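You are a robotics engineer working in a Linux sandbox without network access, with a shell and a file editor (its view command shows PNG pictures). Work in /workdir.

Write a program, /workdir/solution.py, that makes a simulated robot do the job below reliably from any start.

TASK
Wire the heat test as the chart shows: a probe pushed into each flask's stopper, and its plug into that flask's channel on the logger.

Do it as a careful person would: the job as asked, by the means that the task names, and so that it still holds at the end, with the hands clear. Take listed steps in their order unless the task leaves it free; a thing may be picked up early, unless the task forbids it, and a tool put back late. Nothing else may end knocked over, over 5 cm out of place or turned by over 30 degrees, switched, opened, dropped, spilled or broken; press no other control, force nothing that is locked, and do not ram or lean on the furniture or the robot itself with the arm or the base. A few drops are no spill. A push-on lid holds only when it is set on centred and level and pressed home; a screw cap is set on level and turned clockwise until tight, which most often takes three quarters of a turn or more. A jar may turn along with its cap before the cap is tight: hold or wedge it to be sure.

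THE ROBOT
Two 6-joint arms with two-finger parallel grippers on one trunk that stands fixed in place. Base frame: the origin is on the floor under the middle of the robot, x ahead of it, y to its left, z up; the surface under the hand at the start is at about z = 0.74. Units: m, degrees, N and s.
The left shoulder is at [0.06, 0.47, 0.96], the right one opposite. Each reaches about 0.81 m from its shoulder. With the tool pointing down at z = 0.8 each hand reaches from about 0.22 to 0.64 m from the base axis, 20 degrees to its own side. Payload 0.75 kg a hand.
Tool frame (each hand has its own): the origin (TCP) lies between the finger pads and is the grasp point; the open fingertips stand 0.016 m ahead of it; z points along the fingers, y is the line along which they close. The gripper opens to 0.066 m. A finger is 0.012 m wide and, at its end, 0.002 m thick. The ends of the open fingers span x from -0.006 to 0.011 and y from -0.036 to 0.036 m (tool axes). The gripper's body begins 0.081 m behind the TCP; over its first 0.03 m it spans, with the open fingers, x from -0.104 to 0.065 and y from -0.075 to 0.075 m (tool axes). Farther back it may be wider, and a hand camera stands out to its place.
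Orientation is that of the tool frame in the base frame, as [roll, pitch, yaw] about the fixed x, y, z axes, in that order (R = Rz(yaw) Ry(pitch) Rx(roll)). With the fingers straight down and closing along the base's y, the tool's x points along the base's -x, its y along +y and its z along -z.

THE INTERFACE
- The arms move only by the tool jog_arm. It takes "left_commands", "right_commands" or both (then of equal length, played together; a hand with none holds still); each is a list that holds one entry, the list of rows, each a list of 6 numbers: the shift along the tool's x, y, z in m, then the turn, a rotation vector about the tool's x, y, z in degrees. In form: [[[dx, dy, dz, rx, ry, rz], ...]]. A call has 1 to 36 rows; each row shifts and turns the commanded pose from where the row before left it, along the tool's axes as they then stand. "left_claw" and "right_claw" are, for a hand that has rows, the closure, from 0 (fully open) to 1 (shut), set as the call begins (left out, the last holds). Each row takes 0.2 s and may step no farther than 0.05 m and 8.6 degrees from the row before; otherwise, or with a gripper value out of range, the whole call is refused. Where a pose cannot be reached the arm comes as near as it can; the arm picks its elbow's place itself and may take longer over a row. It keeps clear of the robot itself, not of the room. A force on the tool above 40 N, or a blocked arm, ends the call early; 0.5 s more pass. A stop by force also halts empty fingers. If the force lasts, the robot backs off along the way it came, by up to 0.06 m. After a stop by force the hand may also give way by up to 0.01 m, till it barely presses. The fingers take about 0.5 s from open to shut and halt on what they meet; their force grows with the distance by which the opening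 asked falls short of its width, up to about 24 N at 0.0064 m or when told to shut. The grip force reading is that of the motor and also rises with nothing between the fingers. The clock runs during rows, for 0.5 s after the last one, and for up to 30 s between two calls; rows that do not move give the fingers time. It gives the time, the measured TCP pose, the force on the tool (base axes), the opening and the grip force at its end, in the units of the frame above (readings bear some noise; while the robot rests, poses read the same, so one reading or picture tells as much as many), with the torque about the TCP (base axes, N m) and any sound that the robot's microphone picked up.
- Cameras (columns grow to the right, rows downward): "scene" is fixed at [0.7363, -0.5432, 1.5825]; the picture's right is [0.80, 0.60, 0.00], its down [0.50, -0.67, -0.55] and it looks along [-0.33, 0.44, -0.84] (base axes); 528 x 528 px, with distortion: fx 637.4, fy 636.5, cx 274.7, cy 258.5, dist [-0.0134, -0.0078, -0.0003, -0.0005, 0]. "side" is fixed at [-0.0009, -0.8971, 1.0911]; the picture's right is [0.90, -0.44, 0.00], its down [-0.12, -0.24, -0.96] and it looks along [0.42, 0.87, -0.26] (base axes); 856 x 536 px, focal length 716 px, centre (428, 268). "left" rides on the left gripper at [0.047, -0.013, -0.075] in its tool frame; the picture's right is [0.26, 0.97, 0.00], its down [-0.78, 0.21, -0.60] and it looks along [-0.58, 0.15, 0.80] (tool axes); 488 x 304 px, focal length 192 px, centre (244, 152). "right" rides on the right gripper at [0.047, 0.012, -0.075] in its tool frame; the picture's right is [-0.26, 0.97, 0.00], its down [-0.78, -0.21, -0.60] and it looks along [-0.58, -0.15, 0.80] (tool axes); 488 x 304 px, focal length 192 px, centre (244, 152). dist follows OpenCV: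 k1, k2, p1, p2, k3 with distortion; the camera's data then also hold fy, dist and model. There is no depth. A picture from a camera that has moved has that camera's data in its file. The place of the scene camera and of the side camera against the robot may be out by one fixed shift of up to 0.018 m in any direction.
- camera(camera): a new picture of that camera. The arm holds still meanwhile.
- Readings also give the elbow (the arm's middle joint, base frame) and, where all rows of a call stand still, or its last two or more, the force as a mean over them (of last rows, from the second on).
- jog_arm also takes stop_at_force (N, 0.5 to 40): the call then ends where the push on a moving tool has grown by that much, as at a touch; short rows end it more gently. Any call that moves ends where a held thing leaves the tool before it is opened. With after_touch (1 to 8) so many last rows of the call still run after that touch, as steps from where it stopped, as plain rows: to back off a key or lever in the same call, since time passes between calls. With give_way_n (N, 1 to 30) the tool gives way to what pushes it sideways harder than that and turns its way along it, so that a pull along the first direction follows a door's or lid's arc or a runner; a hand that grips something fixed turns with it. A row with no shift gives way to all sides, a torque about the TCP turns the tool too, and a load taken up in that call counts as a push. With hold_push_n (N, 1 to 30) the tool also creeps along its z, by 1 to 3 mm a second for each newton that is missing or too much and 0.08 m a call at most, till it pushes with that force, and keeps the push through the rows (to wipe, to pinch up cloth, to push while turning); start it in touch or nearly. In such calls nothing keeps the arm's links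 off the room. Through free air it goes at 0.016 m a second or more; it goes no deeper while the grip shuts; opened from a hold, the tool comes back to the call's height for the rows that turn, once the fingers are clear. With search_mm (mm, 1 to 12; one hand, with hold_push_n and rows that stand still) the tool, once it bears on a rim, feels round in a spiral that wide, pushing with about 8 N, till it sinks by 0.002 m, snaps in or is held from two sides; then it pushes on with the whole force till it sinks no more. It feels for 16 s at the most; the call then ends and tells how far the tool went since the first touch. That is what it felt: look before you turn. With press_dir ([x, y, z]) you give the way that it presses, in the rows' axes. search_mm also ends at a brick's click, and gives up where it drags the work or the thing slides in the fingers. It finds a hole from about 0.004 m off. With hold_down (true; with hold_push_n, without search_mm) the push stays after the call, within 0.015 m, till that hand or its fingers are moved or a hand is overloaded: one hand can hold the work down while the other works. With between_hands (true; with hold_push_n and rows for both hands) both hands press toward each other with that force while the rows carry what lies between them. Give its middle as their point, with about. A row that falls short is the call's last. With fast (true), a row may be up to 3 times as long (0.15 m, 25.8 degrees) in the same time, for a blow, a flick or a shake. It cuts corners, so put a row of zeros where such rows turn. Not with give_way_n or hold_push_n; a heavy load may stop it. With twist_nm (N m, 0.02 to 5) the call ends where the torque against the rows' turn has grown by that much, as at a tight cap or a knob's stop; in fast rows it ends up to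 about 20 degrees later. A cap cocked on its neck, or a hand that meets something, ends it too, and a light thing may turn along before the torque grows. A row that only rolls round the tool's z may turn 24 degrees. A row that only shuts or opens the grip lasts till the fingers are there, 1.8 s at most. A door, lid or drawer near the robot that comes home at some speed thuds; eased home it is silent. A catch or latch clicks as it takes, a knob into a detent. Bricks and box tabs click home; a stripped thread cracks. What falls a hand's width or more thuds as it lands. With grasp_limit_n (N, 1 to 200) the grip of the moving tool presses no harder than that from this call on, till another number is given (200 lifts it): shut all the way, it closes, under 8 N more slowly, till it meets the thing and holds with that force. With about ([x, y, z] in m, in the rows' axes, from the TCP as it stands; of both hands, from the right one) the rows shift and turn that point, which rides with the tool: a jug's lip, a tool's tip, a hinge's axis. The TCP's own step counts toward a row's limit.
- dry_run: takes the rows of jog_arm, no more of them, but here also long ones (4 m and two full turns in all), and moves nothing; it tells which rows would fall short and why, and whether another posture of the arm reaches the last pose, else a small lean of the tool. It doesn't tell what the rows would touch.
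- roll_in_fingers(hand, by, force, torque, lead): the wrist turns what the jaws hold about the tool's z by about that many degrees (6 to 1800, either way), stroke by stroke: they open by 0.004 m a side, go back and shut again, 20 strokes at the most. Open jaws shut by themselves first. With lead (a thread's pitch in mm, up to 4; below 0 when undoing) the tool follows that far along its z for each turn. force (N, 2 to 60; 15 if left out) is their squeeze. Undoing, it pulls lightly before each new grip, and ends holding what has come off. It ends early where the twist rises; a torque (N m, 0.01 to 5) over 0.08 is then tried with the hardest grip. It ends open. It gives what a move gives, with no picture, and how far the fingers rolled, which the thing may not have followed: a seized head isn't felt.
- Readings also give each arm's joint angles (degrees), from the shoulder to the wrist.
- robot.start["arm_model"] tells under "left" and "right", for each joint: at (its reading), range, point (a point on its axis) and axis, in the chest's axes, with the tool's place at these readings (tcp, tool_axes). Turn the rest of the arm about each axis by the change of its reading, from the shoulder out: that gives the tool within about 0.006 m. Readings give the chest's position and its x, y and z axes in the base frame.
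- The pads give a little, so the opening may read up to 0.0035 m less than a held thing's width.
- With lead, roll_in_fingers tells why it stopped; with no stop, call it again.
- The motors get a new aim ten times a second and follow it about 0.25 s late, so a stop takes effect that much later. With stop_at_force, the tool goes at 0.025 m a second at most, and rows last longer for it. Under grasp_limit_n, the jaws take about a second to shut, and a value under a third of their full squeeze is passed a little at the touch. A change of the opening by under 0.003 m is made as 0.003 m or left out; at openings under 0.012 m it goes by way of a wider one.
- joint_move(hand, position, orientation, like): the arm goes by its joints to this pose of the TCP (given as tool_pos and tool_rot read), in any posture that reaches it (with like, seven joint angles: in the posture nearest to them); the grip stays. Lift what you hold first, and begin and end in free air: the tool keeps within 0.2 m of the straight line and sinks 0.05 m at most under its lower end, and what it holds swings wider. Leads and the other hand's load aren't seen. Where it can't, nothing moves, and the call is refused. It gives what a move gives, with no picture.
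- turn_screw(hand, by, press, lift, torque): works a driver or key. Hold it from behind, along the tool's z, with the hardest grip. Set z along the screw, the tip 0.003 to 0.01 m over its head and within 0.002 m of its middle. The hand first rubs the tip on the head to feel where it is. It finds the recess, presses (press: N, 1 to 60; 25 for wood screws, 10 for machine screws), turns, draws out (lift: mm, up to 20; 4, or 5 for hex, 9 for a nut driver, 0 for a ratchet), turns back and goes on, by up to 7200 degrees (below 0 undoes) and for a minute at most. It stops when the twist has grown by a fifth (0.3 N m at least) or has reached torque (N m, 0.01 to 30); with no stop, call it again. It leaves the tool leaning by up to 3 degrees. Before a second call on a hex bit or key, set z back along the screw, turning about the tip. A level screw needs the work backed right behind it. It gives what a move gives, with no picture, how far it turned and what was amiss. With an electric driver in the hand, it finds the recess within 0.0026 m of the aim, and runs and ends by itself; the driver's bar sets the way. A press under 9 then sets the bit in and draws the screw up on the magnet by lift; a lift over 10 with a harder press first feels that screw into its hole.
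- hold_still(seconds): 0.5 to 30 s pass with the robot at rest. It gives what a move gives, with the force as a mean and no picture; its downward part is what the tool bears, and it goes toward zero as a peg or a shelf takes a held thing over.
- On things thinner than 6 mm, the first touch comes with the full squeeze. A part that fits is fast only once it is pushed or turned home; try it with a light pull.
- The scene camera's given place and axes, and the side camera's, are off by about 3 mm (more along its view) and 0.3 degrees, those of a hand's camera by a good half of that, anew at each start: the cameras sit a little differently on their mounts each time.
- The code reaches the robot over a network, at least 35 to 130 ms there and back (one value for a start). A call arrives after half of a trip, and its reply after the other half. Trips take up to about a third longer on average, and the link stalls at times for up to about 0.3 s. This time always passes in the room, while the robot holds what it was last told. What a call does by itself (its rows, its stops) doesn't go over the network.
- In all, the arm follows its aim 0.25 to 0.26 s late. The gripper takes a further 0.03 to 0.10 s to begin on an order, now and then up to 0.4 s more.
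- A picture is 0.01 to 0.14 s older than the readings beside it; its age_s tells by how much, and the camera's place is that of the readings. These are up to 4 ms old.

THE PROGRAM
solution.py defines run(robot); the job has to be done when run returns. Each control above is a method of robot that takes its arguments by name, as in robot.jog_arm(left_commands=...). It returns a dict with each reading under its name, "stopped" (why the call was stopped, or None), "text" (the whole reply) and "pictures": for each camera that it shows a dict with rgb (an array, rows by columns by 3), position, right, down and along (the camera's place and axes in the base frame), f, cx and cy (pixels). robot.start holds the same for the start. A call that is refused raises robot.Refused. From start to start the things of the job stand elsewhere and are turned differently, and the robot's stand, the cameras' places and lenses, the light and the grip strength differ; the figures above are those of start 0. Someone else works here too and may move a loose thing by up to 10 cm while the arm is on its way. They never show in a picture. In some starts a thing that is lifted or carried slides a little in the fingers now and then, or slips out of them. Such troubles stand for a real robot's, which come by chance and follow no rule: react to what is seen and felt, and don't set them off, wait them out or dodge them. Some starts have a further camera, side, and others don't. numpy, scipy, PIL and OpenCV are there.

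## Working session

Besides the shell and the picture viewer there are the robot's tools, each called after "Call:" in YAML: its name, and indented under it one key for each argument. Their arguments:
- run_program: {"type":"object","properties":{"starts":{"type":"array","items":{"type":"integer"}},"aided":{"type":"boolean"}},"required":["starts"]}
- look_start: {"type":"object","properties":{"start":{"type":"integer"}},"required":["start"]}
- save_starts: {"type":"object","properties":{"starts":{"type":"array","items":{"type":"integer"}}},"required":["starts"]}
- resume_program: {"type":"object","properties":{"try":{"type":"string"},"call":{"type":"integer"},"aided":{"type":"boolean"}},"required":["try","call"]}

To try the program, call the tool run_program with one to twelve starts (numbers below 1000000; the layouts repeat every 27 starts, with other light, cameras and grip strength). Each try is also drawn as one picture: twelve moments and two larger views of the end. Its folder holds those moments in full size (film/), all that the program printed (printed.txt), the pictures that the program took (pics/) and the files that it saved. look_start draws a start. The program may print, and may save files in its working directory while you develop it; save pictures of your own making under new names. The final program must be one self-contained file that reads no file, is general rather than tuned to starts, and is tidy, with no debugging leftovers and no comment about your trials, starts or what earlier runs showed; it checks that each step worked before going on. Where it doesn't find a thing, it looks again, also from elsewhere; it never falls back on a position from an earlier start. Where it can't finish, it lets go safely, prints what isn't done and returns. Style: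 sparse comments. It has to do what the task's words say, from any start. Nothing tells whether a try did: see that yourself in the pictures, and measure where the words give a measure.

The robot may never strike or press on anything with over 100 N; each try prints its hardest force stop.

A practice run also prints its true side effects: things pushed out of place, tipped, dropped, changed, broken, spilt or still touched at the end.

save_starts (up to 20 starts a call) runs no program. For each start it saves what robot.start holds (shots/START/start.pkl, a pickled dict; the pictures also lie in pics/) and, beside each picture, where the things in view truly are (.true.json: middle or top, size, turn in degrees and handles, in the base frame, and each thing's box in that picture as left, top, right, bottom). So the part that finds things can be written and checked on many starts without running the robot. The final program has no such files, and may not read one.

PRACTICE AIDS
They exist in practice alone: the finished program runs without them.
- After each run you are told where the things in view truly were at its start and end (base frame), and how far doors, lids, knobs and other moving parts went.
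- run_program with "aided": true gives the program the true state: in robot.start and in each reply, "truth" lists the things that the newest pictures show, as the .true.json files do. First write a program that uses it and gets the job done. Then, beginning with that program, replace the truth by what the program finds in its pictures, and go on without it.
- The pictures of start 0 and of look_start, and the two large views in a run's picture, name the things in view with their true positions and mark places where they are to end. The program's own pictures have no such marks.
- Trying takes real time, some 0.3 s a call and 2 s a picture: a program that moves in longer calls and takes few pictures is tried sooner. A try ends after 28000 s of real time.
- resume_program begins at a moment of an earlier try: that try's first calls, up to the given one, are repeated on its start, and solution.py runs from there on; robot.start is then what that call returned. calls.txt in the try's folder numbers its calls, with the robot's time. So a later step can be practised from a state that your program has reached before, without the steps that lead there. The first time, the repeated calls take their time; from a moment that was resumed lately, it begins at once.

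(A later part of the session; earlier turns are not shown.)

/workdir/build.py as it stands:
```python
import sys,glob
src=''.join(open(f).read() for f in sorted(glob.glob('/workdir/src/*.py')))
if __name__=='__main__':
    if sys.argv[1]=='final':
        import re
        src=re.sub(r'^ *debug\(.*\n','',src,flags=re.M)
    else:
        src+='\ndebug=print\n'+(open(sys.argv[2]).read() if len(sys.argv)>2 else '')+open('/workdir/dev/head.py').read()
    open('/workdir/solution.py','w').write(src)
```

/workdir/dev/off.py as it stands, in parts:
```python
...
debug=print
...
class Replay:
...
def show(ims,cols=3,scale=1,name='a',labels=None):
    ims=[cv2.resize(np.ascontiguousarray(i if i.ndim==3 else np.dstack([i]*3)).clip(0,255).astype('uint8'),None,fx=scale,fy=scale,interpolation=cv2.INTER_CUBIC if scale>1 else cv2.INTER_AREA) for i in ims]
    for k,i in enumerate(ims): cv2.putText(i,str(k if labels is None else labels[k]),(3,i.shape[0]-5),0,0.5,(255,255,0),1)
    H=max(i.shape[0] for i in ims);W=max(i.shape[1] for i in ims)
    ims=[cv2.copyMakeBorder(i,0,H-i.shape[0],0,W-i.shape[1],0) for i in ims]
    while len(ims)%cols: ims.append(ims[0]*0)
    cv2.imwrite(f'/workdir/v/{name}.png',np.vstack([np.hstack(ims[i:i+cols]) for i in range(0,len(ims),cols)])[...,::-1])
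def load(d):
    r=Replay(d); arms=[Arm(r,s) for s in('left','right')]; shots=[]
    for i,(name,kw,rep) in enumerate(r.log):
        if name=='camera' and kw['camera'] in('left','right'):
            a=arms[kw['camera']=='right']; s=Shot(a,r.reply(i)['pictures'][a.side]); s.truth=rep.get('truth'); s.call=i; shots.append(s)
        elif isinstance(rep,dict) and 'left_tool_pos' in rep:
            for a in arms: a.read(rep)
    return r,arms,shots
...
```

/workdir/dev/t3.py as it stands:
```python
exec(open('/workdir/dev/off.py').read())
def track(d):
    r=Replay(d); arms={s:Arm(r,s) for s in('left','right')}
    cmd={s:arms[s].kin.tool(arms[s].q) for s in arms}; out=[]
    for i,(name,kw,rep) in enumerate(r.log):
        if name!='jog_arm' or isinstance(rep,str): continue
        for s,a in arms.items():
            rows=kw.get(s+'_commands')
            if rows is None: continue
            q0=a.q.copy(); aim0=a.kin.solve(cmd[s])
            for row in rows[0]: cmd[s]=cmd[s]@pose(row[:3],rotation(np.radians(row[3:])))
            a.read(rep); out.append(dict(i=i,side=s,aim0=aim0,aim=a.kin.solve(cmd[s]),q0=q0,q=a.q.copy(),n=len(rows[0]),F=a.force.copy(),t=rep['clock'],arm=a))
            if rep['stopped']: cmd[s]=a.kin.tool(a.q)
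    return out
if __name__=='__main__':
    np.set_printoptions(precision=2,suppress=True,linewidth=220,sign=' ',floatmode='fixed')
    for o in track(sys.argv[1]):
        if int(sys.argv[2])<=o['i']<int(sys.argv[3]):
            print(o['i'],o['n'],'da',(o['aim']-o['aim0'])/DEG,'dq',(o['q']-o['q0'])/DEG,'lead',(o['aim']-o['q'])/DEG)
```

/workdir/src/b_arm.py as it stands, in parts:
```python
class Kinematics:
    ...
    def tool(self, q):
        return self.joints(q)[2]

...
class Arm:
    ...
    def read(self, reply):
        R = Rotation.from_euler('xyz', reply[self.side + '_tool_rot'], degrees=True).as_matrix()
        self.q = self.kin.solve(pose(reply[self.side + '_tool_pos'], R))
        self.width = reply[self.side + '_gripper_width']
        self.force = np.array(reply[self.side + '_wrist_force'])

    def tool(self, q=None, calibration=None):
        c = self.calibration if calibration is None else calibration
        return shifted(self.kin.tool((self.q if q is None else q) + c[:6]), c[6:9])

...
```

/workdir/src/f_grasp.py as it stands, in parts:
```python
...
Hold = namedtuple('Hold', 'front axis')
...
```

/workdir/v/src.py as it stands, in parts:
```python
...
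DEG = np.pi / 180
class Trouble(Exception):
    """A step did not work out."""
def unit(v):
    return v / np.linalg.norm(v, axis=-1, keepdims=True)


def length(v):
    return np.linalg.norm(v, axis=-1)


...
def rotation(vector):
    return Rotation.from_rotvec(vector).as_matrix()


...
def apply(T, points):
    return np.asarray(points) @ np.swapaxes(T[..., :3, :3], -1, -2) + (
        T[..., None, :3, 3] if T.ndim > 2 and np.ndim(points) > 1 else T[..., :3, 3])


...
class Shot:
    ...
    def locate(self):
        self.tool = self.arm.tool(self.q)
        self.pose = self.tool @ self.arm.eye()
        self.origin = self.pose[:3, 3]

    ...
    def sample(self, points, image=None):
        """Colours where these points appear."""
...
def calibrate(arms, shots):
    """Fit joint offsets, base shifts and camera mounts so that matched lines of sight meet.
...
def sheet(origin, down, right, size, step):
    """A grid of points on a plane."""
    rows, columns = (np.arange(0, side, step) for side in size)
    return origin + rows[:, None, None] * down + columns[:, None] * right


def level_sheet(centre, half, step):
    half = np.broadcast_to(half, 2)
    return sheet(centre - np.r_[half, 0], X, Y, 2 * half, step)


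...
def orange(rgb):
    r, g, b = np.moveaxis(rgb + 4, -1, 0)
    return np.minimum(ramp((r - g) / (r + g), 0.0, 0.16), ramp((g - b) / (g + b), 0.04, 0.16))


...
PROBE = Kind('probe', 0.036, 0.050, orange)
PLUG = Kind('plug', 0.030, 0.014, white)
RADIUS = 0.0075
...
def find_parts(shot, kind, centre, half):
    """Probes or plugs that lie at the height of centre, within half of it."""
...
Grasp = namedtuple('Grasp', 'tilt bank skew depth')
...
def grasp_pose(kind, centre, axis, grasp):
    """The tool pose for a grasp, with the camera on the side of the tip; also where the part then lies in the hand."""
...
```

```bash
cd /workdir && cat > dev/t4.py <<'E'
exec(open('/workdir/dev/t3.py').read().split("if __name__")[0])
np.set_printoptions(precision=2,suppress=True,linewidth=220,sign=' ',floatmode='fixed')
r=Replay('13')
for o in track('13')[25:45]:
    rep=r.log[o['i']][2]
    print(o['i'],o['n'],o['q']/DEG,np.array(rep['right_joint angles']),rep['right_tool_pos'],rep['right_tool_rot'])
print(r.log[30][2]['text'])
E
python3 dev/t4.py
```

```text
25 4 [ 50.18 -42.46  61.34 -44.29  38.15  62.26] [ 50.20  36.30   0.00  72.40 -44.10  38.30  62.10] [0.5292, -0.0417, 0.935] [-178.9, 47.7, -164.0]
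26 4 [ 50.18 -42.44  61.24 -44.56  37.98  62.72] [ 50.20  36.30   0.00  72.40 -44.50  38.00  62.60] [0.5299, -0.041, 0.9361] [-179.3, 48.0, -164.4]
27 4 [ 50.15 -42.45  61.18 -44.01  38.31  61.89] [ 50.20  36.30   0.00  72.40 -44.00  38.40  61.90] [0.5294, -0.0418, 0.9355] [-178.8, 47.6, -163.9]
28 4 [ 50.17 -42.42  61.12 -44.55  38.13  62.40] [ 50.20  36.30   0.00  72.40 -44.50  38.20  62.30] [0.5302, -0.0412, 0.9365] [-178.9, 48.0, -164.0]
29 4 [ 50.17 -42.47  61.19 -44.16  38.08  62.22] [ 50.20  36.30   0.00  72.40 -44.00  38.20  62.00] [0.5295, -0.041, 0.9361] [-179.2, 47.8, -164.2]
30 4 [ 50.15 -42.49  61.24 -44.70  38.02  62.86] [ 50.20  36.30   0.00  72.40 -44.60  38.10  62.80] [0.5303, -0.0414, 0.9368] [-179.3, 48.1, -164.5]
31 4 [ 50.17 -42.46  61.17 -44.21  38.15  62.32] [ 50.20  36.30   0.00  72.40 -44.10  38.20  62.20] [0.5296, -0.0412, 0.9361] [-179.2, 47.8, -164.3]
32 4 [ 50.17 -42.45  61.14 -44.69  38.11  62.97] [ 50.20  36.30   0.00  72.40 -44.70  38.10  62.90] [0.5304, -0.0413, 0.9369] [-179.4, 48.1, -164.7]
33 4 [ 50.18 -42.47  61.15 -44.19  38.38  62.10] [ 50.20  36.30   0.00  72.40 -44.10  38.40  62.00] [0.5295, -0.0418, 0.936] [-178.8, 47.7, -164.0]
34 4 [ 50.20 -42.47  61.16 -44.52  38.34  62.52] [ 50.20  36.30   0.00  72.40 -44.30  38.30  62.30] [0.5298, -0.0417, 0.9365] [-178.9, 47.9, -164.2]
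35 8 [ 50.16 -42.48  61.08 -43.94  38.45  61.93] [ 50.20  36.30   0.00  72.40 -44.00  38.40  61.90] [0.5294, -0.0418, 0.9362] [-178.9, 47.6, -164.1]
36 8 [ 50.15 -42.52  61.11 -44.29  38.25  62.39] [ 50.20  36.30   0.00  72.40 -44.40  38.30  62.40] [0.53, -0.0415, 0.9372] [-179.2, 47.9, -164.4]
37 8 [ 50.16 -42.50  61.03 -43.98  38.41  62.06] [ 50.20  36.30   0.00  72.30 -44.00  38.30  62.00] [0.5296, -0.0415, 0.9369] [-179.1, 47.7, -164.3]
38 8 [ 50.17 -42.54  61.17 -44.45  37.94  62.62] [ 50.20  36.30   0.00  72.30 -44.30  38.00  62.40] [0.53, -0.0406, 0.9376] [-179.5, 48.1, -164.5]
39 8 [ 50.18 -42.51  61.06 -44.22  38.22  62.28] [ 50.20  36.30   0.00  72.30 -44.00  38.20  62.00] [0.5298, -0.041, 0.9373] [-179.2, 47.9, -164.3]
40 8 [ 50.14 -42.46  61.01 -44.55  38.20  62.52] [ 50.20  36.30   0.00  72.30 -44.60  38.20  62.50] [0.5307, -0.0413, 0.9377] [-179.1, 48.1, -164.3]
41 8 [ 50.13 -42.47  61.18 -44.74  37.92  62.79] [ 50.10  36.30   0.00  72.50 -44.80  37.90  62.80] [0.5307, -0.0411, 0.9372] [-179.3, 48.2, -164.4]
42 8 [ 50.18 -42.49  61.19 -44.59  38.19  62.57] [ 50.10  36.20   0.00  72.50 -44.50  38.10  62.40] [0.53, -0.0415, 0.9368] [-179.0, 48.0, -164.2]
43 8 [ 50.16 -42.49  61.14 -44.15  38.41  62.25] [ 50.10  36.20   0.00  72.40 -44.00  38.40  62.00] [0.5296, -0.042, 0.9363] [-179.0, 47.7, -164.3]
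44 8 [ 50.14 -42.52  61.10 -44.35  38.33  62.43] [ 50.20  36.20   0.00  72.30 -44.40  38.40  62.40] [0.5302, -0.0419, 0.9372] [-179.1, 47.9, -164.4]
clock: 39.7
left_tool_pos: [0.2968, 0.4218, 1.0803]
left_tool_rot: [-179.2, -0.3, 179.9]
left_wrist_force: [0.4, 0.1, -0.6]
left_ft_torque: [0.01, 0.0, 0.02]
left_gripper_width: 0.066
left_grasp_force: 0.2
left_joint angles: [10.8, -22.0, 0.0, 108.3, 0.8, 93.9, 10.7]
left_elbow: [0.004, 0.4811, 1.2599]
right_tool_pos: [0.5303, -0.0414, 0.9368]
right_tool_rot: [-179.3, 48.1, -164.5]
right_wrist_force: [2.0, 2.9, 1.9]
right_ft_torque: [-0.06, 0.13, -0.16]
right_gripper_width: 0.0202
right_grasp_force: 0.1
right_joint angles: [50.2, 36.3, 0.0, 72.4, -44.6, 38.1, 62.8]
right_elbow: [0.204, -0.297, 1.1668]
right joints allow a turn about the tool's z of: [110.0, -230.0]
chest position: [-0.0001, 0.0, 0.96]
chest axes: [[1.0, 0.0, 0.0], [0.0, 1.0, 0.0], [0.0, 0.0, 1.0]]
```

```bash
cd /workdir && cat dev/e2.py | head -40; python3 dev/t3.py 14 28 48
```

```text
def run(robot):
    a=Arm(robot,'left')
    T=pose([0.45,0.2,1.03],aimed(-0.2,49*DEG)); a.send(a.sweep(a.solve(T)))
    def test(tag,step,rows=1,n=14,**kw):
        out=[]
        for i in range(n):
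            C=a.kin.tool(a.aim); a.send([a.solve(shifted(C,np.array(step)*(k+1)/rows)) for k in range(rows)],**kw)
            C=a.kin.tool(a.aim); M=a.tool(); out.append(np.r_[(M[:3,3]-C[:3,3])*1e3,rotation_vector(M[:3,:3]@C[:3,:3].T)/DEG])
        out=np.array(out); print(tag,'mean',out.mean(0).round(2),'sd',out[2:].std(0).round(2),'sd diff',(np.diff(out[2:],axis=0).std(0)/1.414).round(2)); print('    y',out[:,1].round(1),'x',out[:,0].round(1))
    test('zero',[0,0,0]); test('1um',[0,0,1e-6]); test('20um',[0,0,2e-5]); test('0.1mm',[0,0,1e-4]); test('0.3mm',[0,0,3e-4]); test('1mm',[0,0,1e-3]); test('3mm',[0,0,3e-3])
    test('-3mm x6rows',[0,0,-3e-3],6); test('0.3mm x3rows',[0,0,-3e-4],3); test('1mm stop',[0,0,-1e-3],stop_at_force=20); test('zero x5',[0,0,0],5)
    print(robot.last['text'])
28 1 da [ 0.00  0.42  0.00 -1.14 -0.46  0.99] dq [-0.00  0.45 -0.10 -0.88 -0.41  1.14] lead [ 0.04  0.40  0.14 -0.88 -0.58  0.60]
29 3 da [ 0.60 -4.14  2.01  1.06  1.46 -0.68] dq [ 0.36 -2.72  1.36  1.03  0.43 -1.13] lead [ 0.28 -1.02  0.79 -0.85  0.45  1.04]
30 3 da [ 0.23  2.30  0.45 -2.30  0.36  2.70] dq [ 0.31  0.86  0.57 -2.61  0.47  3.56] lead [ 0.20  0.42  0.67 -0.55  0.34  0.19]
31 1 da [ 0.00  0.05  0.00 -0.65  0.19  0.44] dq [ 0.02  0.07  0.06 -0.60  0.05  0.13] lead [ 0.19  0.41  0.61 -0.60  0.48  0.49]
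32 1 da [ 0.00  0.19 -0.00 -0.59  0.01  0.27] dq [ 0.01  0.23 -0.00 -0.78  0.29  0.54] lead [ 0.18  0.36  0.62 -0.41  0.20  0.23]
33 1 da [-0.00  0.10  0.00  0.25 -0.52 -0.22] dq [ 0.04  0.12  0.06  0.73 -0.05 -0.91] lead [ 0.14  0.33  0.56 -0.89 -0.26  0.92]
34 1 da [ 0.00  0.38 -0.00 -1.36 -0.21  1.18] dq [-0.04  0.16  0.03 -1.59 -0.48  1.32] lead [ 0.18  0.56  0.53 -0.66  0.01  0.78]
35 1 da [-0.00  0.12  0.00  0.32  0.40 -0.18] dq [ 0.05  0.11  0.11 -0.54  0.04  0.67] lead [ 0.14  0.57  0.43  0.20  0.37 -0.07]
36 1 da [ 0.00  0.15  0.00  0.01  0.21 -0.01] dq [ 0.00  0.13  0.07  0.94  0.44 -0.91] lead [ 0.13  0.59  0.36 -0.72  0.15  0.83]
37 1 da [ 0.00  0.33  0.00 -1.71 -0.57  1.48] dq [-0.00  0.40 -0.12 -1.40 -0.53  1.22] lead [ 0.14  0.52  0.47 -1.04  0.10  1.08]
38 1 da [ 0.00  0.28  0.00 -0.35  0.53  0.30] dq [ 0.00  0.29  0.06 -0.50  0.32  0.54] lead [ 0.13  0.52  0.42 -0.89  0.31  0.85]
39 4 da [ 0.19 -3.90 -0.97  6.88  0.17 -6.16] dq [ 0.18 -2.10 -0.60  6.42  0.36 -6.01] lead [ 0.15 -1.28  0.05 -0.44  0.11  0.70]
40 3 da [-0.05  1.97  1.07 -2.65 -0.59  2.90] dq [ 0.05  0.04  0.62 -2.59 -0.07  3.39] lead [ 0.05  0.65  0.50 -0.50 -0.41  0.21]
41 1 da [ 0.00  0.17  0.00 -0.63 -0.09  0.45] dq [-0.01  0.29  0.04 -0.44 -0.15  0.21] lead [ 0.06  0.53  0.45 -0.70 -0.34  0.45]
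42 1 da [-0.00  0.33 -0.00 -0.70 -0.04  0.52] dq [ 0.01  0.17 -0.02 -0.43  0.03  0.20] lead [ 0.04  0.69  0.47 -0.97 -0.41  0.77]
43 1 da [ 0.00  0.17 -0.00 -0.34 -0.05  0.29] dq [ 0.07  0.33  0.00 -0.55 -0.01  0.49] lead [-0.02  0.53  0.47 -0.76 -0.45  0.58]
44 1 da [-0.00  0.37  0.00 -0.70  0.56  0.59] dq [-0.06  0.43  0.06 -0.54  0.06  0.41] lead [ 0.03  0.47  0.41 -0.92  0.05  0.75]
45 1 da [-0.00  0.45 -0.00 -0.94 -0.68  0.77] dq [ 0.03  0.24  0.03 -1.96 -0.20  1.60] lead [ 0.00  0.67  0.37  0.10 -0.43 -0.08]
46 1 da [ 0.00  0.03  0.00  0.81  0.42 -0.70] dq [-0.03  0.13 -0.00  0.53 -0.13 -0.61] lead [ 0.03  0.57  0.37  0.38  0.12 -0.16]
47 1 da [-0.00  0.28  0.00 -0.51  0.09  0.29] dq [-0.00  0.25  0.11 -0.43 -0.04  0.49] lead [ 0.04  0.59  0.27  0.30  0.26 -0.36]
```

```bash
cd /workdir && grep -v '^\[c[0-9]* p0\]     y' runs/010*/out.txt | head -12 | cut -c1-210; cat > dev/t4.py <<'E'
exec(open('/workdir/dev/t3.py').read().split("if __name__")[0])
np.set_printoptions(precision=2,suppress=True,linewidth=220,sign=' ',floatmode='fixed')
O=track('10')
for a,b in ((43,57),(57,71),(71,85),(85,99)):
    print('rows',[o['n'] for o in O[a:b]][:3],'step',length(O[a+3]['arm'].kin.tool(O[a+3]['aim'])[:3,3]-O[a+3]['arm'].kin.tool(O[a+3]['aim0'])[:3,3]))
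    for j in (2,3,4,5): print(j,np.array([(o['aim']-o['q'])[j] for o in O[a:b]])/DEG)
print(O[50]['q']/DEG)
E
python3 dev/t4.py
```

```text
[c15 p0] zero mean [-0.03 -1.39 -4.71  0.02  0.91  0.08] sd [0.08 0.25 0.13 0.03 0.03 0.04] sd diff [0.04 0.05 0.04 0.01 0.02 0.02]
[c29 p0] 1um mean [-0.52 -0.66 -3.76 -0.05  0.8   0.11] sd [0.18 0.17 0.27 0.02 0.04 0.03] sd diff [0.1  0.05 0.1  0.01 0.02 0.03]
[c43 p0] 20um mean [-0.61 -0.16 -2.99 -0.13  0.71  0.08] sd [0.09 0.05 0.29 0.01 0.05 0.04] sd diff [0.03 0.04 0.08 0.   0.02 0.02]
[c57 p0] 0.1mm mean [-0.64  0.15 -3.23 -0.15  0.64  0.15] sd [0.06 0.12 0.37 0.02 0.   0.03] sd diff [0.05 0.03 0.05 0.01 0.   0.02]
[c71 p0] 0.3mm mean [-0.96  0.49 -5.54 -0.07  0.75  0.05] sd [0.19 0.08 0.71 0.1  0.08 0.05] sd diff [0.09 0.09 0.12 0.05 0.05 0.05]
[c85 p0] 1mm mean [-1.46  0.82 -9.58  0.26  1.08  0.09] sd [0.27 0.29 0.91 0.11 0.1  0.07] sd diff [0.17 0.21 0.3  0.04 0.03 0.07]
[c99 p0] 3mm mean [-1.15  0.45 -9.99  0.37  1.19  0.07] sd [0.31 0.41 0.38 0.03 0.05 0.07] sd diff [0.28 0.34 0.49 0.04 0.04 0.06]
[c113 p0] -3mm x6rows mean [-1.65  0.99  1.61 -0.43  0.39  0.17] sd [1.13 0.64 2.37 0.19 0.21 0.06] sd diff [0.17 0.29 0.63 0.05 0.05 0.07]
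[c127 p0] 0.3mm x3rows mean [-3.76  1.06  4.29 -0.76  0.04  0.11] sd [0.19 0.16 0.35 0.04 0.05 0.05] sd diff [0.09 0.14 0.29 0.03 0.03 0.04]
[c141 p0] 1mm stop mean [-3.37  0.98  4.11 -0.8  -0.04  0.13] sd [0.16 0.2  0.36 0.02 0.   0.08] sd diff [0.12 0.12 0.34 0.02 0.   0.08]
[c155 p0] zero x5 mean [-3.57  1.31  1.65 -0.64  0.15  0.17] sd [0.15 0.07 0.73 0.06 0.05 0.05] sd diff [0.04 0.04 0.05 0.02 0.03 0.04]
[c155 p0] clock: 152.5
rows [1, 1, 1] step 0.00010000000000021103
2 [ 0.00 -0.03 -0.03 -0.04 -0.05 -0.08 -0.10 -0.13 -0.14 -0.17 -0.17 -0.18 -0.22 -0.24]
3 [ 0.82  0.81  0.81  0.79  0.77  0.75  0.72  0.69  0.68  0.66  0.66  0.64  0.75  0.73]
4 [-0.07 -0.04 -0.04 -0.03 -0.02  0.01  0.07  0.08  0.09  0.11  0.11  0.12  0.25  0.26]
5 [-0.33 -0.32 -0.32 -0.29 -0.27 -0.26 -0.23 -0.19 -0.17 -0.16 -0.16 -0.14 -0.25 -0.23]
rows [1, 1, 1] step 0.0002999999999997449
2 [-0.26 -0.30 -0.40 -0.40 -0.42 -0.44 -0.39 -0.43 -0.45 -0.46 -0.46 -0.59 -0.53 -0.54]
3 [ 0.69  0.66  0.40  0.69  0.65  0.63  0.53  0.66  0.65  0.63  0.51  0.40  0.52  0.65]
4 [ 0.29  0.33  0.43  0.33  0.36  0.37  0.27  0.29  0.31  0.32  0.25  0.48  0.37  0.31]
5 [-0.18 -0.15  0.12 -0.19 -0.14 -0.12  0.08 -0.23 -0.21 -0.18  0.01  0.10 -0.05 -0.22]
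rows [1, 1, 1] step 0.0009999999999998899
2 [-0.51 -0.56 -0.75 -0.65 -0.59 -0.58 -0.64 -0.73 -0.86 -0.90 -0.82 -0.98 -0.82 -0.90]
3 [ 0.49  0.64  0.29  0.40  0.41  0.68  0.54  0.50  0.51  0.46  0.43  0.31  0.51  0.60]
4 [ 0.18  0.28  0.48  0.31  0.32  0.38  0.26  0.19  0.40  0.44  0.30  0.38  0.43  0.47]
5 [ 0.08 -0.10  0.27  0.25  0.24 -0.19  0.06 -0.05 -0.04  0.03  0.13  0.28  0.05 -0.02]
rows [1, 1, 1] step 0.0030000000000001137
2 [-0.82 -0.65 -0.51 -0.87 -0.47 -0.63 -0.51 -0.71 -0.89 -0.79 -0.72 -0.72 -0.71 -0.66]
3 [ 0.50  0.49  0.72  0.44  0.73  0.53  0.71  0.60  0.55  0.74  0.43  0.56  0.63  0.76]
4 [ 0.23  0.29  0.08  0.29  0.17  0.31  0.30  0.24  0.35  0.19  0.06  0.08  0.12  0.11]
5 [ 0.13  0.04 -0.18  0.12 -0.22 -0.02 -0.30 -0.12  0.03 -0.24  0.10 -0.02 -0.05 -0.26]
[-44.64 -78.96  98.39  44.36  35.75 -62.20]
```

```bash
cd /workdir && cat >> dev/off.py <<'E'
import io,contextlib,os
def loadcal(d):
    r,arms,shots=load(d); f=r.dir+'/cal.pkl'
    if os.path.exists(f):
        for a,c in zip(arms,pickle.load(open(f,'rb'))): a.calibration=c
    else:
        with contextlib.redirect_stdout(io.StringIO()): calibrate(arms,shots[:24])
        pickle.dump([a.calibration for a in arms],open(f,'wb'))
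    for s in shots: s.locate()
    return r,arms,shots
E
cat > dev/t2.py <<'E'
exec(open('/workdir/dev/off.py').read())
r,arms,shots=loadcal('12')
ims=[];lab=[]
for kind,idx in ((PLUG,[26,28,29,30,31,32,33,42]),(PROBE,[50,52,53,54,55,56,57,66])):
    hold=grasp_pose(kind,np.zeros(3),X,Grasp(41*DEG,0,0,0.0055))[1]; print(hold)
    for i in idx:
        s=shots[i]; step=0.0002
        strip=sheet(hold.front+0.065*hold.axis-0.016*Y,-hold.axis,Y,(0.12,0.032),step)
        im=s.sample(apply(s.tool,strip))
        for t in (kind.pin,0,-kind.body): im[int((0.065-t)/step),:20]=[255,0,0]
        im[::10,80]=[0,255,255]
        ims.append(im);lab.append(i)
show(ims,8,1,labels=lab)
E
python3 dev/t2.py
```

```text
Hold(front=array([0.0079, 0.    , 0.0191]), axis=array([0.7547, 0.    , 0.6561]))
Hold(front=array([0.0079, 0.    , 0.0191]), axis=array([0.7547, 0.    , 0.6561]))
```

View /workdir/v/a.png

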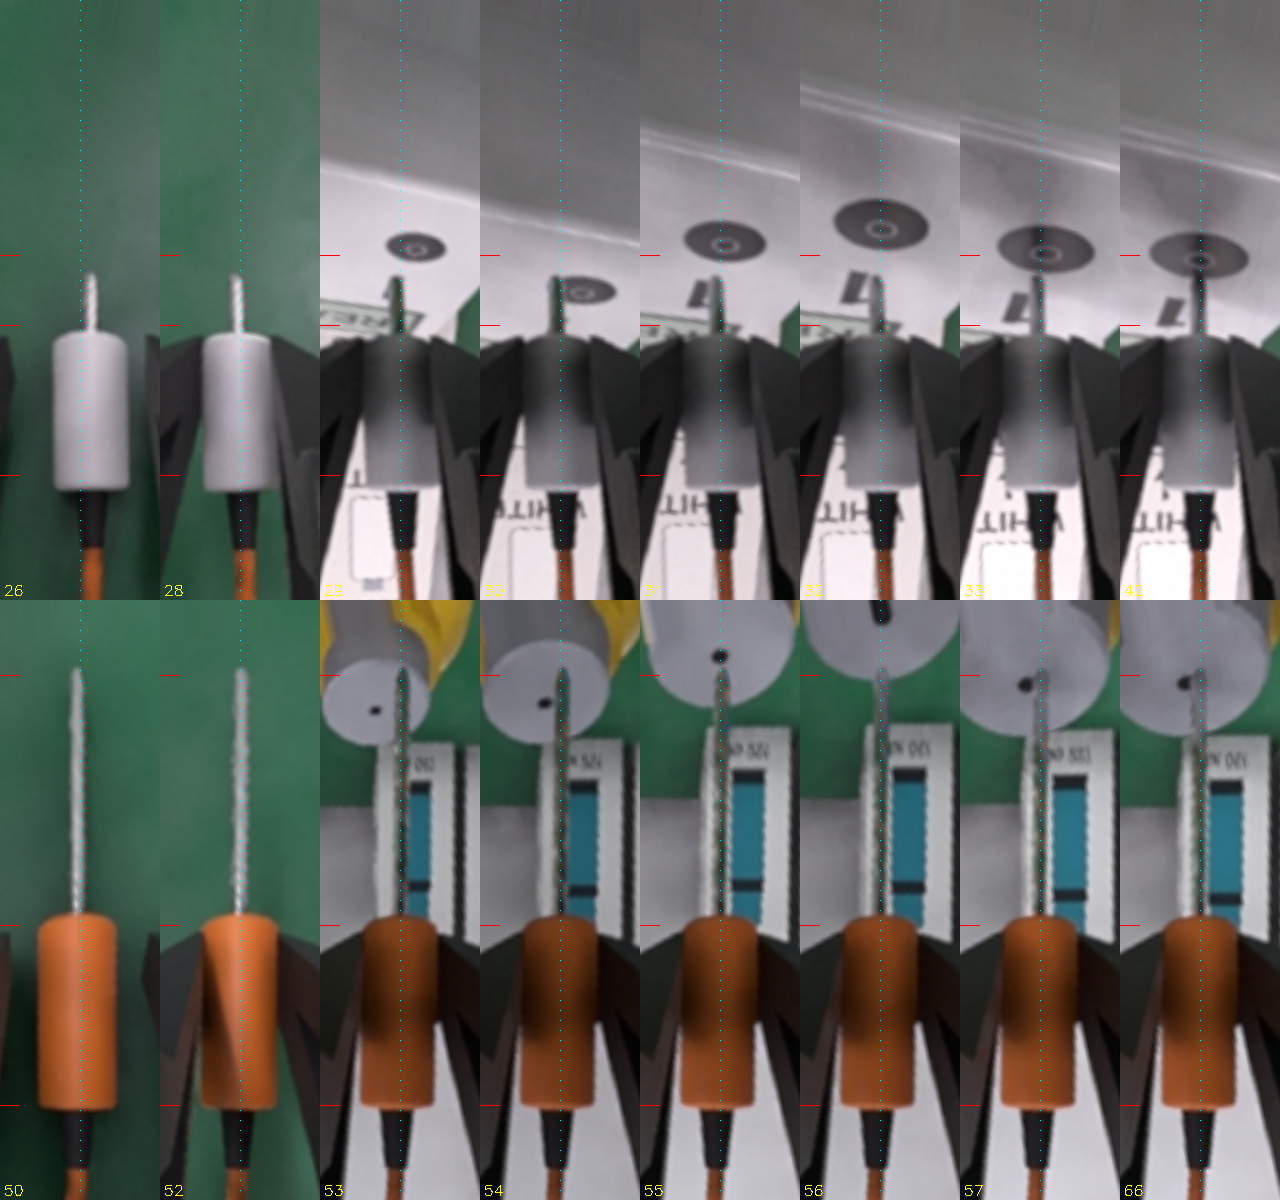

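```bash
cd /workdir && cat > dev/t2.py <<'E'
exec(open('/workdir/dev/off.py').read())
r,arms,shots=loadcal('12')
for kind,idx,c in ((PLUG,[24,25,26],[0.391,-0.242]),(PROBE,[48,49,50],[0.399,0.381])):
    hold=grasp_pose(kind,np.zeros(3),X,Grasp(41*DEG,0,0,0.0055))[1]
    for i in idx:
        s=shots[i]; P=find_parts(s,kind,np.r_[c,0.7421+RADIUS],0.02)
        print(i,[(p.centre,p.axis) for p in P],'nominal centre',apply(s.tool,hold.front-kind.body/2*hold.axis),s.tool[:3,:3]@hold.axis,'eye',s.origin)
print([ (t['name'],t['middle']) for t in r.start['truth'] if 'plug' in t['name']] if 0 else r.start['truth'][2])
ims=[]
for i in (24,25,26):
    s=shots[i]; im=s.sample(level_sheet(np.array([0.391,-0.242,0.7496]),0.035,0.0002)); im[175,:]=[255,0,0]; im[:,175]=[255,0,0]; ims.append(im)
show(ims,3,1)
E
python3 dev/t2.py
```

```text
24 [(array([ 0.3907, -0.2422,  0.7496]), array([-0.0142, -0.9999, -0.    ]))] nominal centre [ 0.3922 -0.2411  0.7989] [-0.0187 -0.9998 -0.0034] eye [ 0.3803 -0.2232  0.8953]
25 [(array([ 0.3909, -0.2424,  0.7496]), array([-0.0139, -0.9999, -0.    ]))] nominal centre [ 0.393  -0.2425  0.7764] [-0.0106 -0.9999  0.0002] eye [ 0.3801 -0.2243  0.8726]
26 [(array([ 0.3908, -0.2425,  0.7496]), array([-0.0118, -0.9999, -0.    ]))] nominal centre [ 0.3926 -0.2439  0.7519] [-0.0193 -0.9998  0.0023] eye [ 0.3805 -0.2254  0.8482]
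48 [(array([0.4003, 0.3809, 0.7496]), array([0.1283, 0.9917, 0.    ]))] nominal centre [0.3998 0.3762 0.7981] [ 0.021   0.9997 -0.0109] eye [0.3861 0.3633 0.8953]
49 [(array([0.4003, 0.3809, 0.7496]), array([0.1293, 0.9916, 0.    ]))] nominal centre [0.4034 0.3795 0.7762] [ 0.1371  0.9905 -0.0083] eye [0.3883 0.3681 0.8734]
50 [(array([0.4003, 0.3809, 0.7496]), array([0.1344, 0.9909, 0.    ]))] nominal centre [0.4011 0.3804 0.749 ] [0.1307 0.9914 0.0001] eye [0.3859 0.3681 0.846 ]
{'name': 'logger plug', 'centre': [0.28, -0.299, 0.747], 'size': [0.015, 0.015, 0.056], 'yaw': -179.0, 'tilt': 90, 'foot_top_z': [0.737, 0.757]}
```

View /workdir/v/a.png

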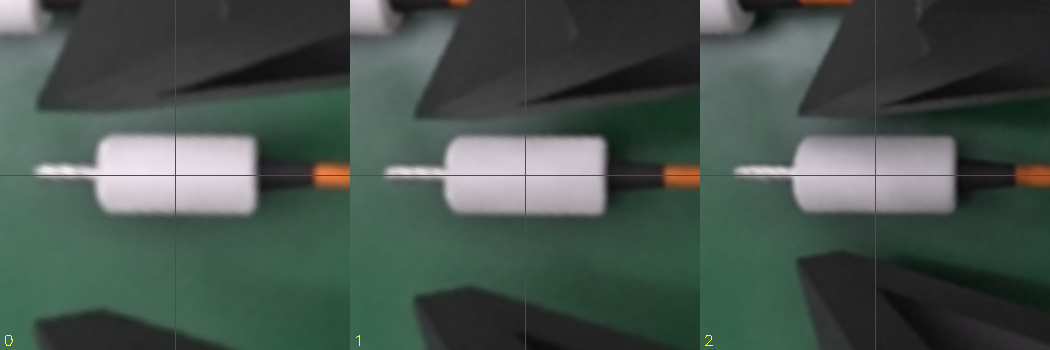

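```bash
cd /workdir && cat >> src/f_grasp.py <<'E'


def window(profile, first, last):
    """Means over a window that runs from first to last samples ahead, along the first axis."""
    return np.roll(ndimage.uniform_filter1d(profile, last - first + 1, 0), -((first + last + 1) // 2), 0)


def landmarks(shots, kind, hold):
    """Points of the tool frame that are in line with a held part's rear rim, front rim and tip."""
    mm = 4
    strip = sheet(hold.front - (kind.body + 0.04) * hold.axis - 0.012 * Y, hold.axis, Y,
                  (kind.body + kind.pin + 0.07, 0.0241), 0.001 / mm)
    rgb = np.stack([shot.sample(apply(shot.tool, strip)) for shot in shots], 2)
    tone = ndimage.gaussian_filter(np.sqrt(rgb), (1, 1, 0, 0))
    light = ndimage.uniform_filter1d(np.median(tone.max(-1), -1), 2 * mm, 1)
    cable = ndimage.maximum_filter1d(np.median(orange(rgb), -1), 3 * mm, 1)
    rim = np.minimum(window(light, mm, 5 * mm), window(light, 1, mm)) - np.maximum(
        window(light, -mm, -1), window(light, -9 * mm, -mm))
    rim = rim * (0.3 + window(cable, -17 * mm, -14 * mm))
    rim = ndimage.uniform_filter1d(rim, 3 * mm, 1)[22 * mm:58 * mm, 9 * mm:15 * mm]
    row, lane = np.add(np.unravel_index(rim.argmax(), rim.shape), (22 * mm, 9 * mm))
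    if rim.max() < 1.0:
        raise Trouble(f'the {kind.name} is not seen in the fingers')
    step = np.median(length(window(tone, 1, mm) - window(tone, -mm, -1)), -1)
    marks = [(row - mm + step[row - mm:row + mm, lane - mm:lane + mm + 1].mean(1).argmax(), lane)]
    first = row + round((kind.body * 1000 - 2) * mm)
    shoulders = step[first:first + 9 * mm][:, lane + np.r_[-4 * mm:-3 * mm + 1, 3 * mm:4 * mm + 1]]
    marks.append((first + shoulders.mean(1).argmax(), lane))
    shaft = window(tone, -4 * mm, -mm)
    ahead = window(tone, 2, 2 * mm)
    sides = [np.roll(shaft, k * 3 * mm, 1) for k in (-1, 1)]
    end = np.min([length(shaft - other) for other in sides + [ahead]], 0)
    end = np.median(end + length(window(tone, -mm, -1) - window(tone, 1, mm)) - length(sides[0] - ahead) / 2 -
                    length(sides[1] - ahead) / 2, -1)
    first = marks[1][0] + round(kind.pin * 1000 * 0.6 * mm)
    end = ndimage.gaussian_filter(end, (0.5, 2))[first:first + round(kind.pin * 1000 * 0.7 * mm), 7 * mm:17 * mm]
    marks.append(tuple(np.add(np.unravel_index(end.argmax(), end.shape), (first, 7 * mm))))
    debug('marks', np.round(np.array(marks) / mm - [kind.body * 1000 + 40, 12], 2).tolist(), round(rim.max(), 1), round(end.max(), 1))
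    return np.array([strip[mark] for mark in marks]), end.max() > 1.0


def measure_hold(shots, kind, hold):
    """Where the held part lies in the hand, starting from where it was thought to be."""
    eye = shots[0].arm.eye()[:3, 3]
    marks, tip_seen = landmarks(shots, kind, hold)

    def moved(x):
        return Hold(hold.front + x[:3], rotation([0, x[3], 0]) @ unit(hold.axis + x[4] * Y))

    def misses(x):
        front, axis = moved(x)
        up = np.cross(axis, Y) * -1
        points = np.array([front - kind.body * axis + 0.0072 * up, front - 0.0004 * axis + 0.0061 * up,
                           front + (kind.pin - 0.0004) * axis])
        off = np.cross(unit(points - eye), unit(marks - eye)) / [0.008, 0.002, 0.008]
        off[2] *= tip_seen * np.array([3, 1, 3])
        return np.r_[off.ravel(), x / [0.003, 0.001, 0.003, 5 * DEG, 2 * DEG]]

    fit = least_squares(misses, np.zeros(5), x_scale=[0.001] * 3 + [0.02] * 2)
    debug('hold', (fit.x[:3] * 1e3).round(1), (fit.x[3:] / DEG).round(1), round(fit.cost, 1))
    return moved(fit.x)
E
cat > dev/t2.py <<'E'
exec(open('/workdir/dev/off.py').read())
r,arms,shots=loadcal('12')
for kind,idxs in ((PLUG,[[27],[28],[29],[30],[31],[32],[29,30,31],[33],[42]]),(PROBE,[[51],[52],[53],[54],[55],[56],[53,54,55],[57],[66]])):
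    hold=grasp_pose(kind,np.zeros(3),X,Grasp(41*DEG,0,0,0.0055))[1]
    for idx in idxs:
        print(idx,end=' '); h=measure_hold([shots[i] for i in idx],kind,hold); tip=h.front+kind.pin*h.axis
        print('   tip',tip*1e3,'z at contact',apply(shots[42 if kind is PLUG else 66].tool,tip)[2]-0.7421,apply(shots[33 if kind is PLUG else 57].tool,tip)[2]-0.7421)
E
python3 dev/t2.py | paste - - - | cut -c1-230
```

```text
[27] marks [[-33.25, -0.5], [-1.5, -0.5], [9.75, -0.5]] 7.2 11.0	hold [-2.5 -0.1 -2.7] [-3.1 -1.4] 1.5	   tip [15.5075 -0.4612 26.0828] z at contact 0.05181185528366916 0.053857988559915526
[28] marks [[-33.25, -0.25], [-1.5, -0.25], [9.75, -0.5]] 7.0 10.1	hold [-2.5 -0.  -2.7] [-3.  -1.7] 1.8	   tip [15.5092 -0.4458 26.0822] z at contact 0.05181092627795625 0.05385708911462661
[29] marks [[-33.5, 0.75], [-2.5, 0.75], [9.75, -0.75]] 7.2 16.1	hold [-3.6 -0.1 -0.9] [ 1.9 -2.6] 3.4	   tip [15.2019 -0.7285 26.9651] z at contact 0.05146968668649887 0.05350729086828776
[30] marks [[-33.5, 0.75], [-2.5, 0.75], [9.5, -0.5]] 7.2 5.3	hold [-3.7  0.  -1. ] [ 0.8 -2.4] 2.9	   tip [14.9121 -0.5422 27.1405] z at contact 0.05157598138749375 0.05361068795092916
[31] marks [[-33.5, 1.0], [-2.75, 1.0], [8.75, -4.5]] 7.1 4.0	hold [-3.9 -2.3 -1.4] [-1.  -7.9] 25.6	   tip [14.2945 -4.1657 26.92  ] z at contact 0.05218318446478165 0.05421218717753706
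[32] marks [[-33.5, 1.0], [-2.75, 1.0], [10.75, -5.0]] 7.3 7.8	hold [-2.9 -2.4 -1.4] [ 8.  -7.5] 27.2	   tip [16.6892 -4.1781 25.2315] z at contact 0.05146252751205349 0.05351865248622889
[29, 30, 31] marks [[-33.5, 0.75], [-2.5, 0.75], [9.5, -0.5]] 7.2 5.3	hold [-3.7  0.  -1. ] [ 0.8 -2.4] 2.9	   tip [14.9121 -0.5422 27.1405] z at contact 0.05157598138749375 0.05361068795092916
[33] marks [[-33.5, 0.75], [-2.5, 0.75], [6.25, -5.0]] 7.8 6.0	hold [-3.4 -2.3 -5.4] [-13.   -9.3] 36.9	   tip [12.6176 -4.5152 24.8129] z at contact 0.054826918217288245 0.056860328639944724
[42] marks [[-33.5, 0.0], [-2.5, 0.0], [6.0, -5.0]] 8.0 6.6	hold [-3.4 -2.5 -5.8] [-14.1  -8.7] 33.5	   tip [12.4421 -4.5559 24.6156] z at contact 0.055088495188455044 0.057122194690585215
[51] marks [[-37.0, 1.25], [2.0, 1.25], [51.5, 0.25]] 6.8 8.1	hold [ 1.1 -0.  -1.9] [ 0.7 -0.1] 0.3	   tip [47.0946 -0.1064 49.4959] z at contact 0.19187764674197727 0.1926752783875183
[52] marks [[-37.0, 1.25], [2.0, 1.25], [51.25, 0.25]] 7.0 8.0	hold [ 1.  -0.  -1.9] [ 0.4 -0. ] 0.3	   tip [46.9094 -0.0727 49.6747] z at contact 0.19190130814463224 0.1927003773635353
[53] marks [[-37.0, -0.25], [1.5, -0.25], [44.0, -5.0]] 6.7 7.6	hold [-0.3 -2.4 -1.9] [-6.9 -2.3] 7.2	   tip [41.1345 -4.3768 54.1984] z at contact 0.19334989403465397 0.19414641488412188
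[54] marks [[-37.0, -0.25], [1.5, -0.25], [51.25, 0.5]] 6.6 7.9	hold [ 0.4 -0.6 -1.1] [1.6 0.9] 0.7	   tip [46.9105  0.1412 49.6982] z at contact 0.19188427999588764 0.192685175535807
[55] marks [[-37.0, -0.25], [1.75, -0.25], [55.25, 0.0]] 6.9 12.4	hold [ 1.3 -0.9 -1.8] [5.2 0.1] 1.4	   tip [49.7507 -0.8663 46.5603] z at contact 0.19178038678574694 0.19255385801188518
[56] marks [[-37.0, -0.25], [1.75, -0.25], [40.25, -2.25]] 6.8 7.2	hold [ 0.1 -1.7 -3.8] [-12.3   0.4] 6.1	   tip [37.8994 -1.3139 55.3473] z at contact 0.19504109437743544 0.1958761487537335
[53, 54, 55] marks [[-37.0, -0.25], [1.5, -0.25], [51.25, 0.5]] 6.7 4.6	hold [ 0.4 -0.6 -1.1] [1.6 0.9] 0.7	   tip [46.9105  0.1412 49.6982] z at contact 0.19188427999588764 0.192685175535807
[57] marks [[-37.0, 0.0], [1.5, 0.0], [49.5, -3.0]] 7.0 8.6	hold [ 0.2 -1.5 -1.1] [-0.4 -1.6] 2.3	   tip [45.5874 -2.9262 50.9542] z at contact 0.19208194788149646 0.19286600806554155
[66] marks [[-37.25, 0.25], [1.5, 0.25], [49.75, -3.25]] 7.0 7.5	hold [ 0.4 -1.5 -1.7] [-0.4 -1.9] 2.8	   tip [45.7855 -3.2116 50.404 ] z at contact 0.1922915836446022 0.1930708311218321
```

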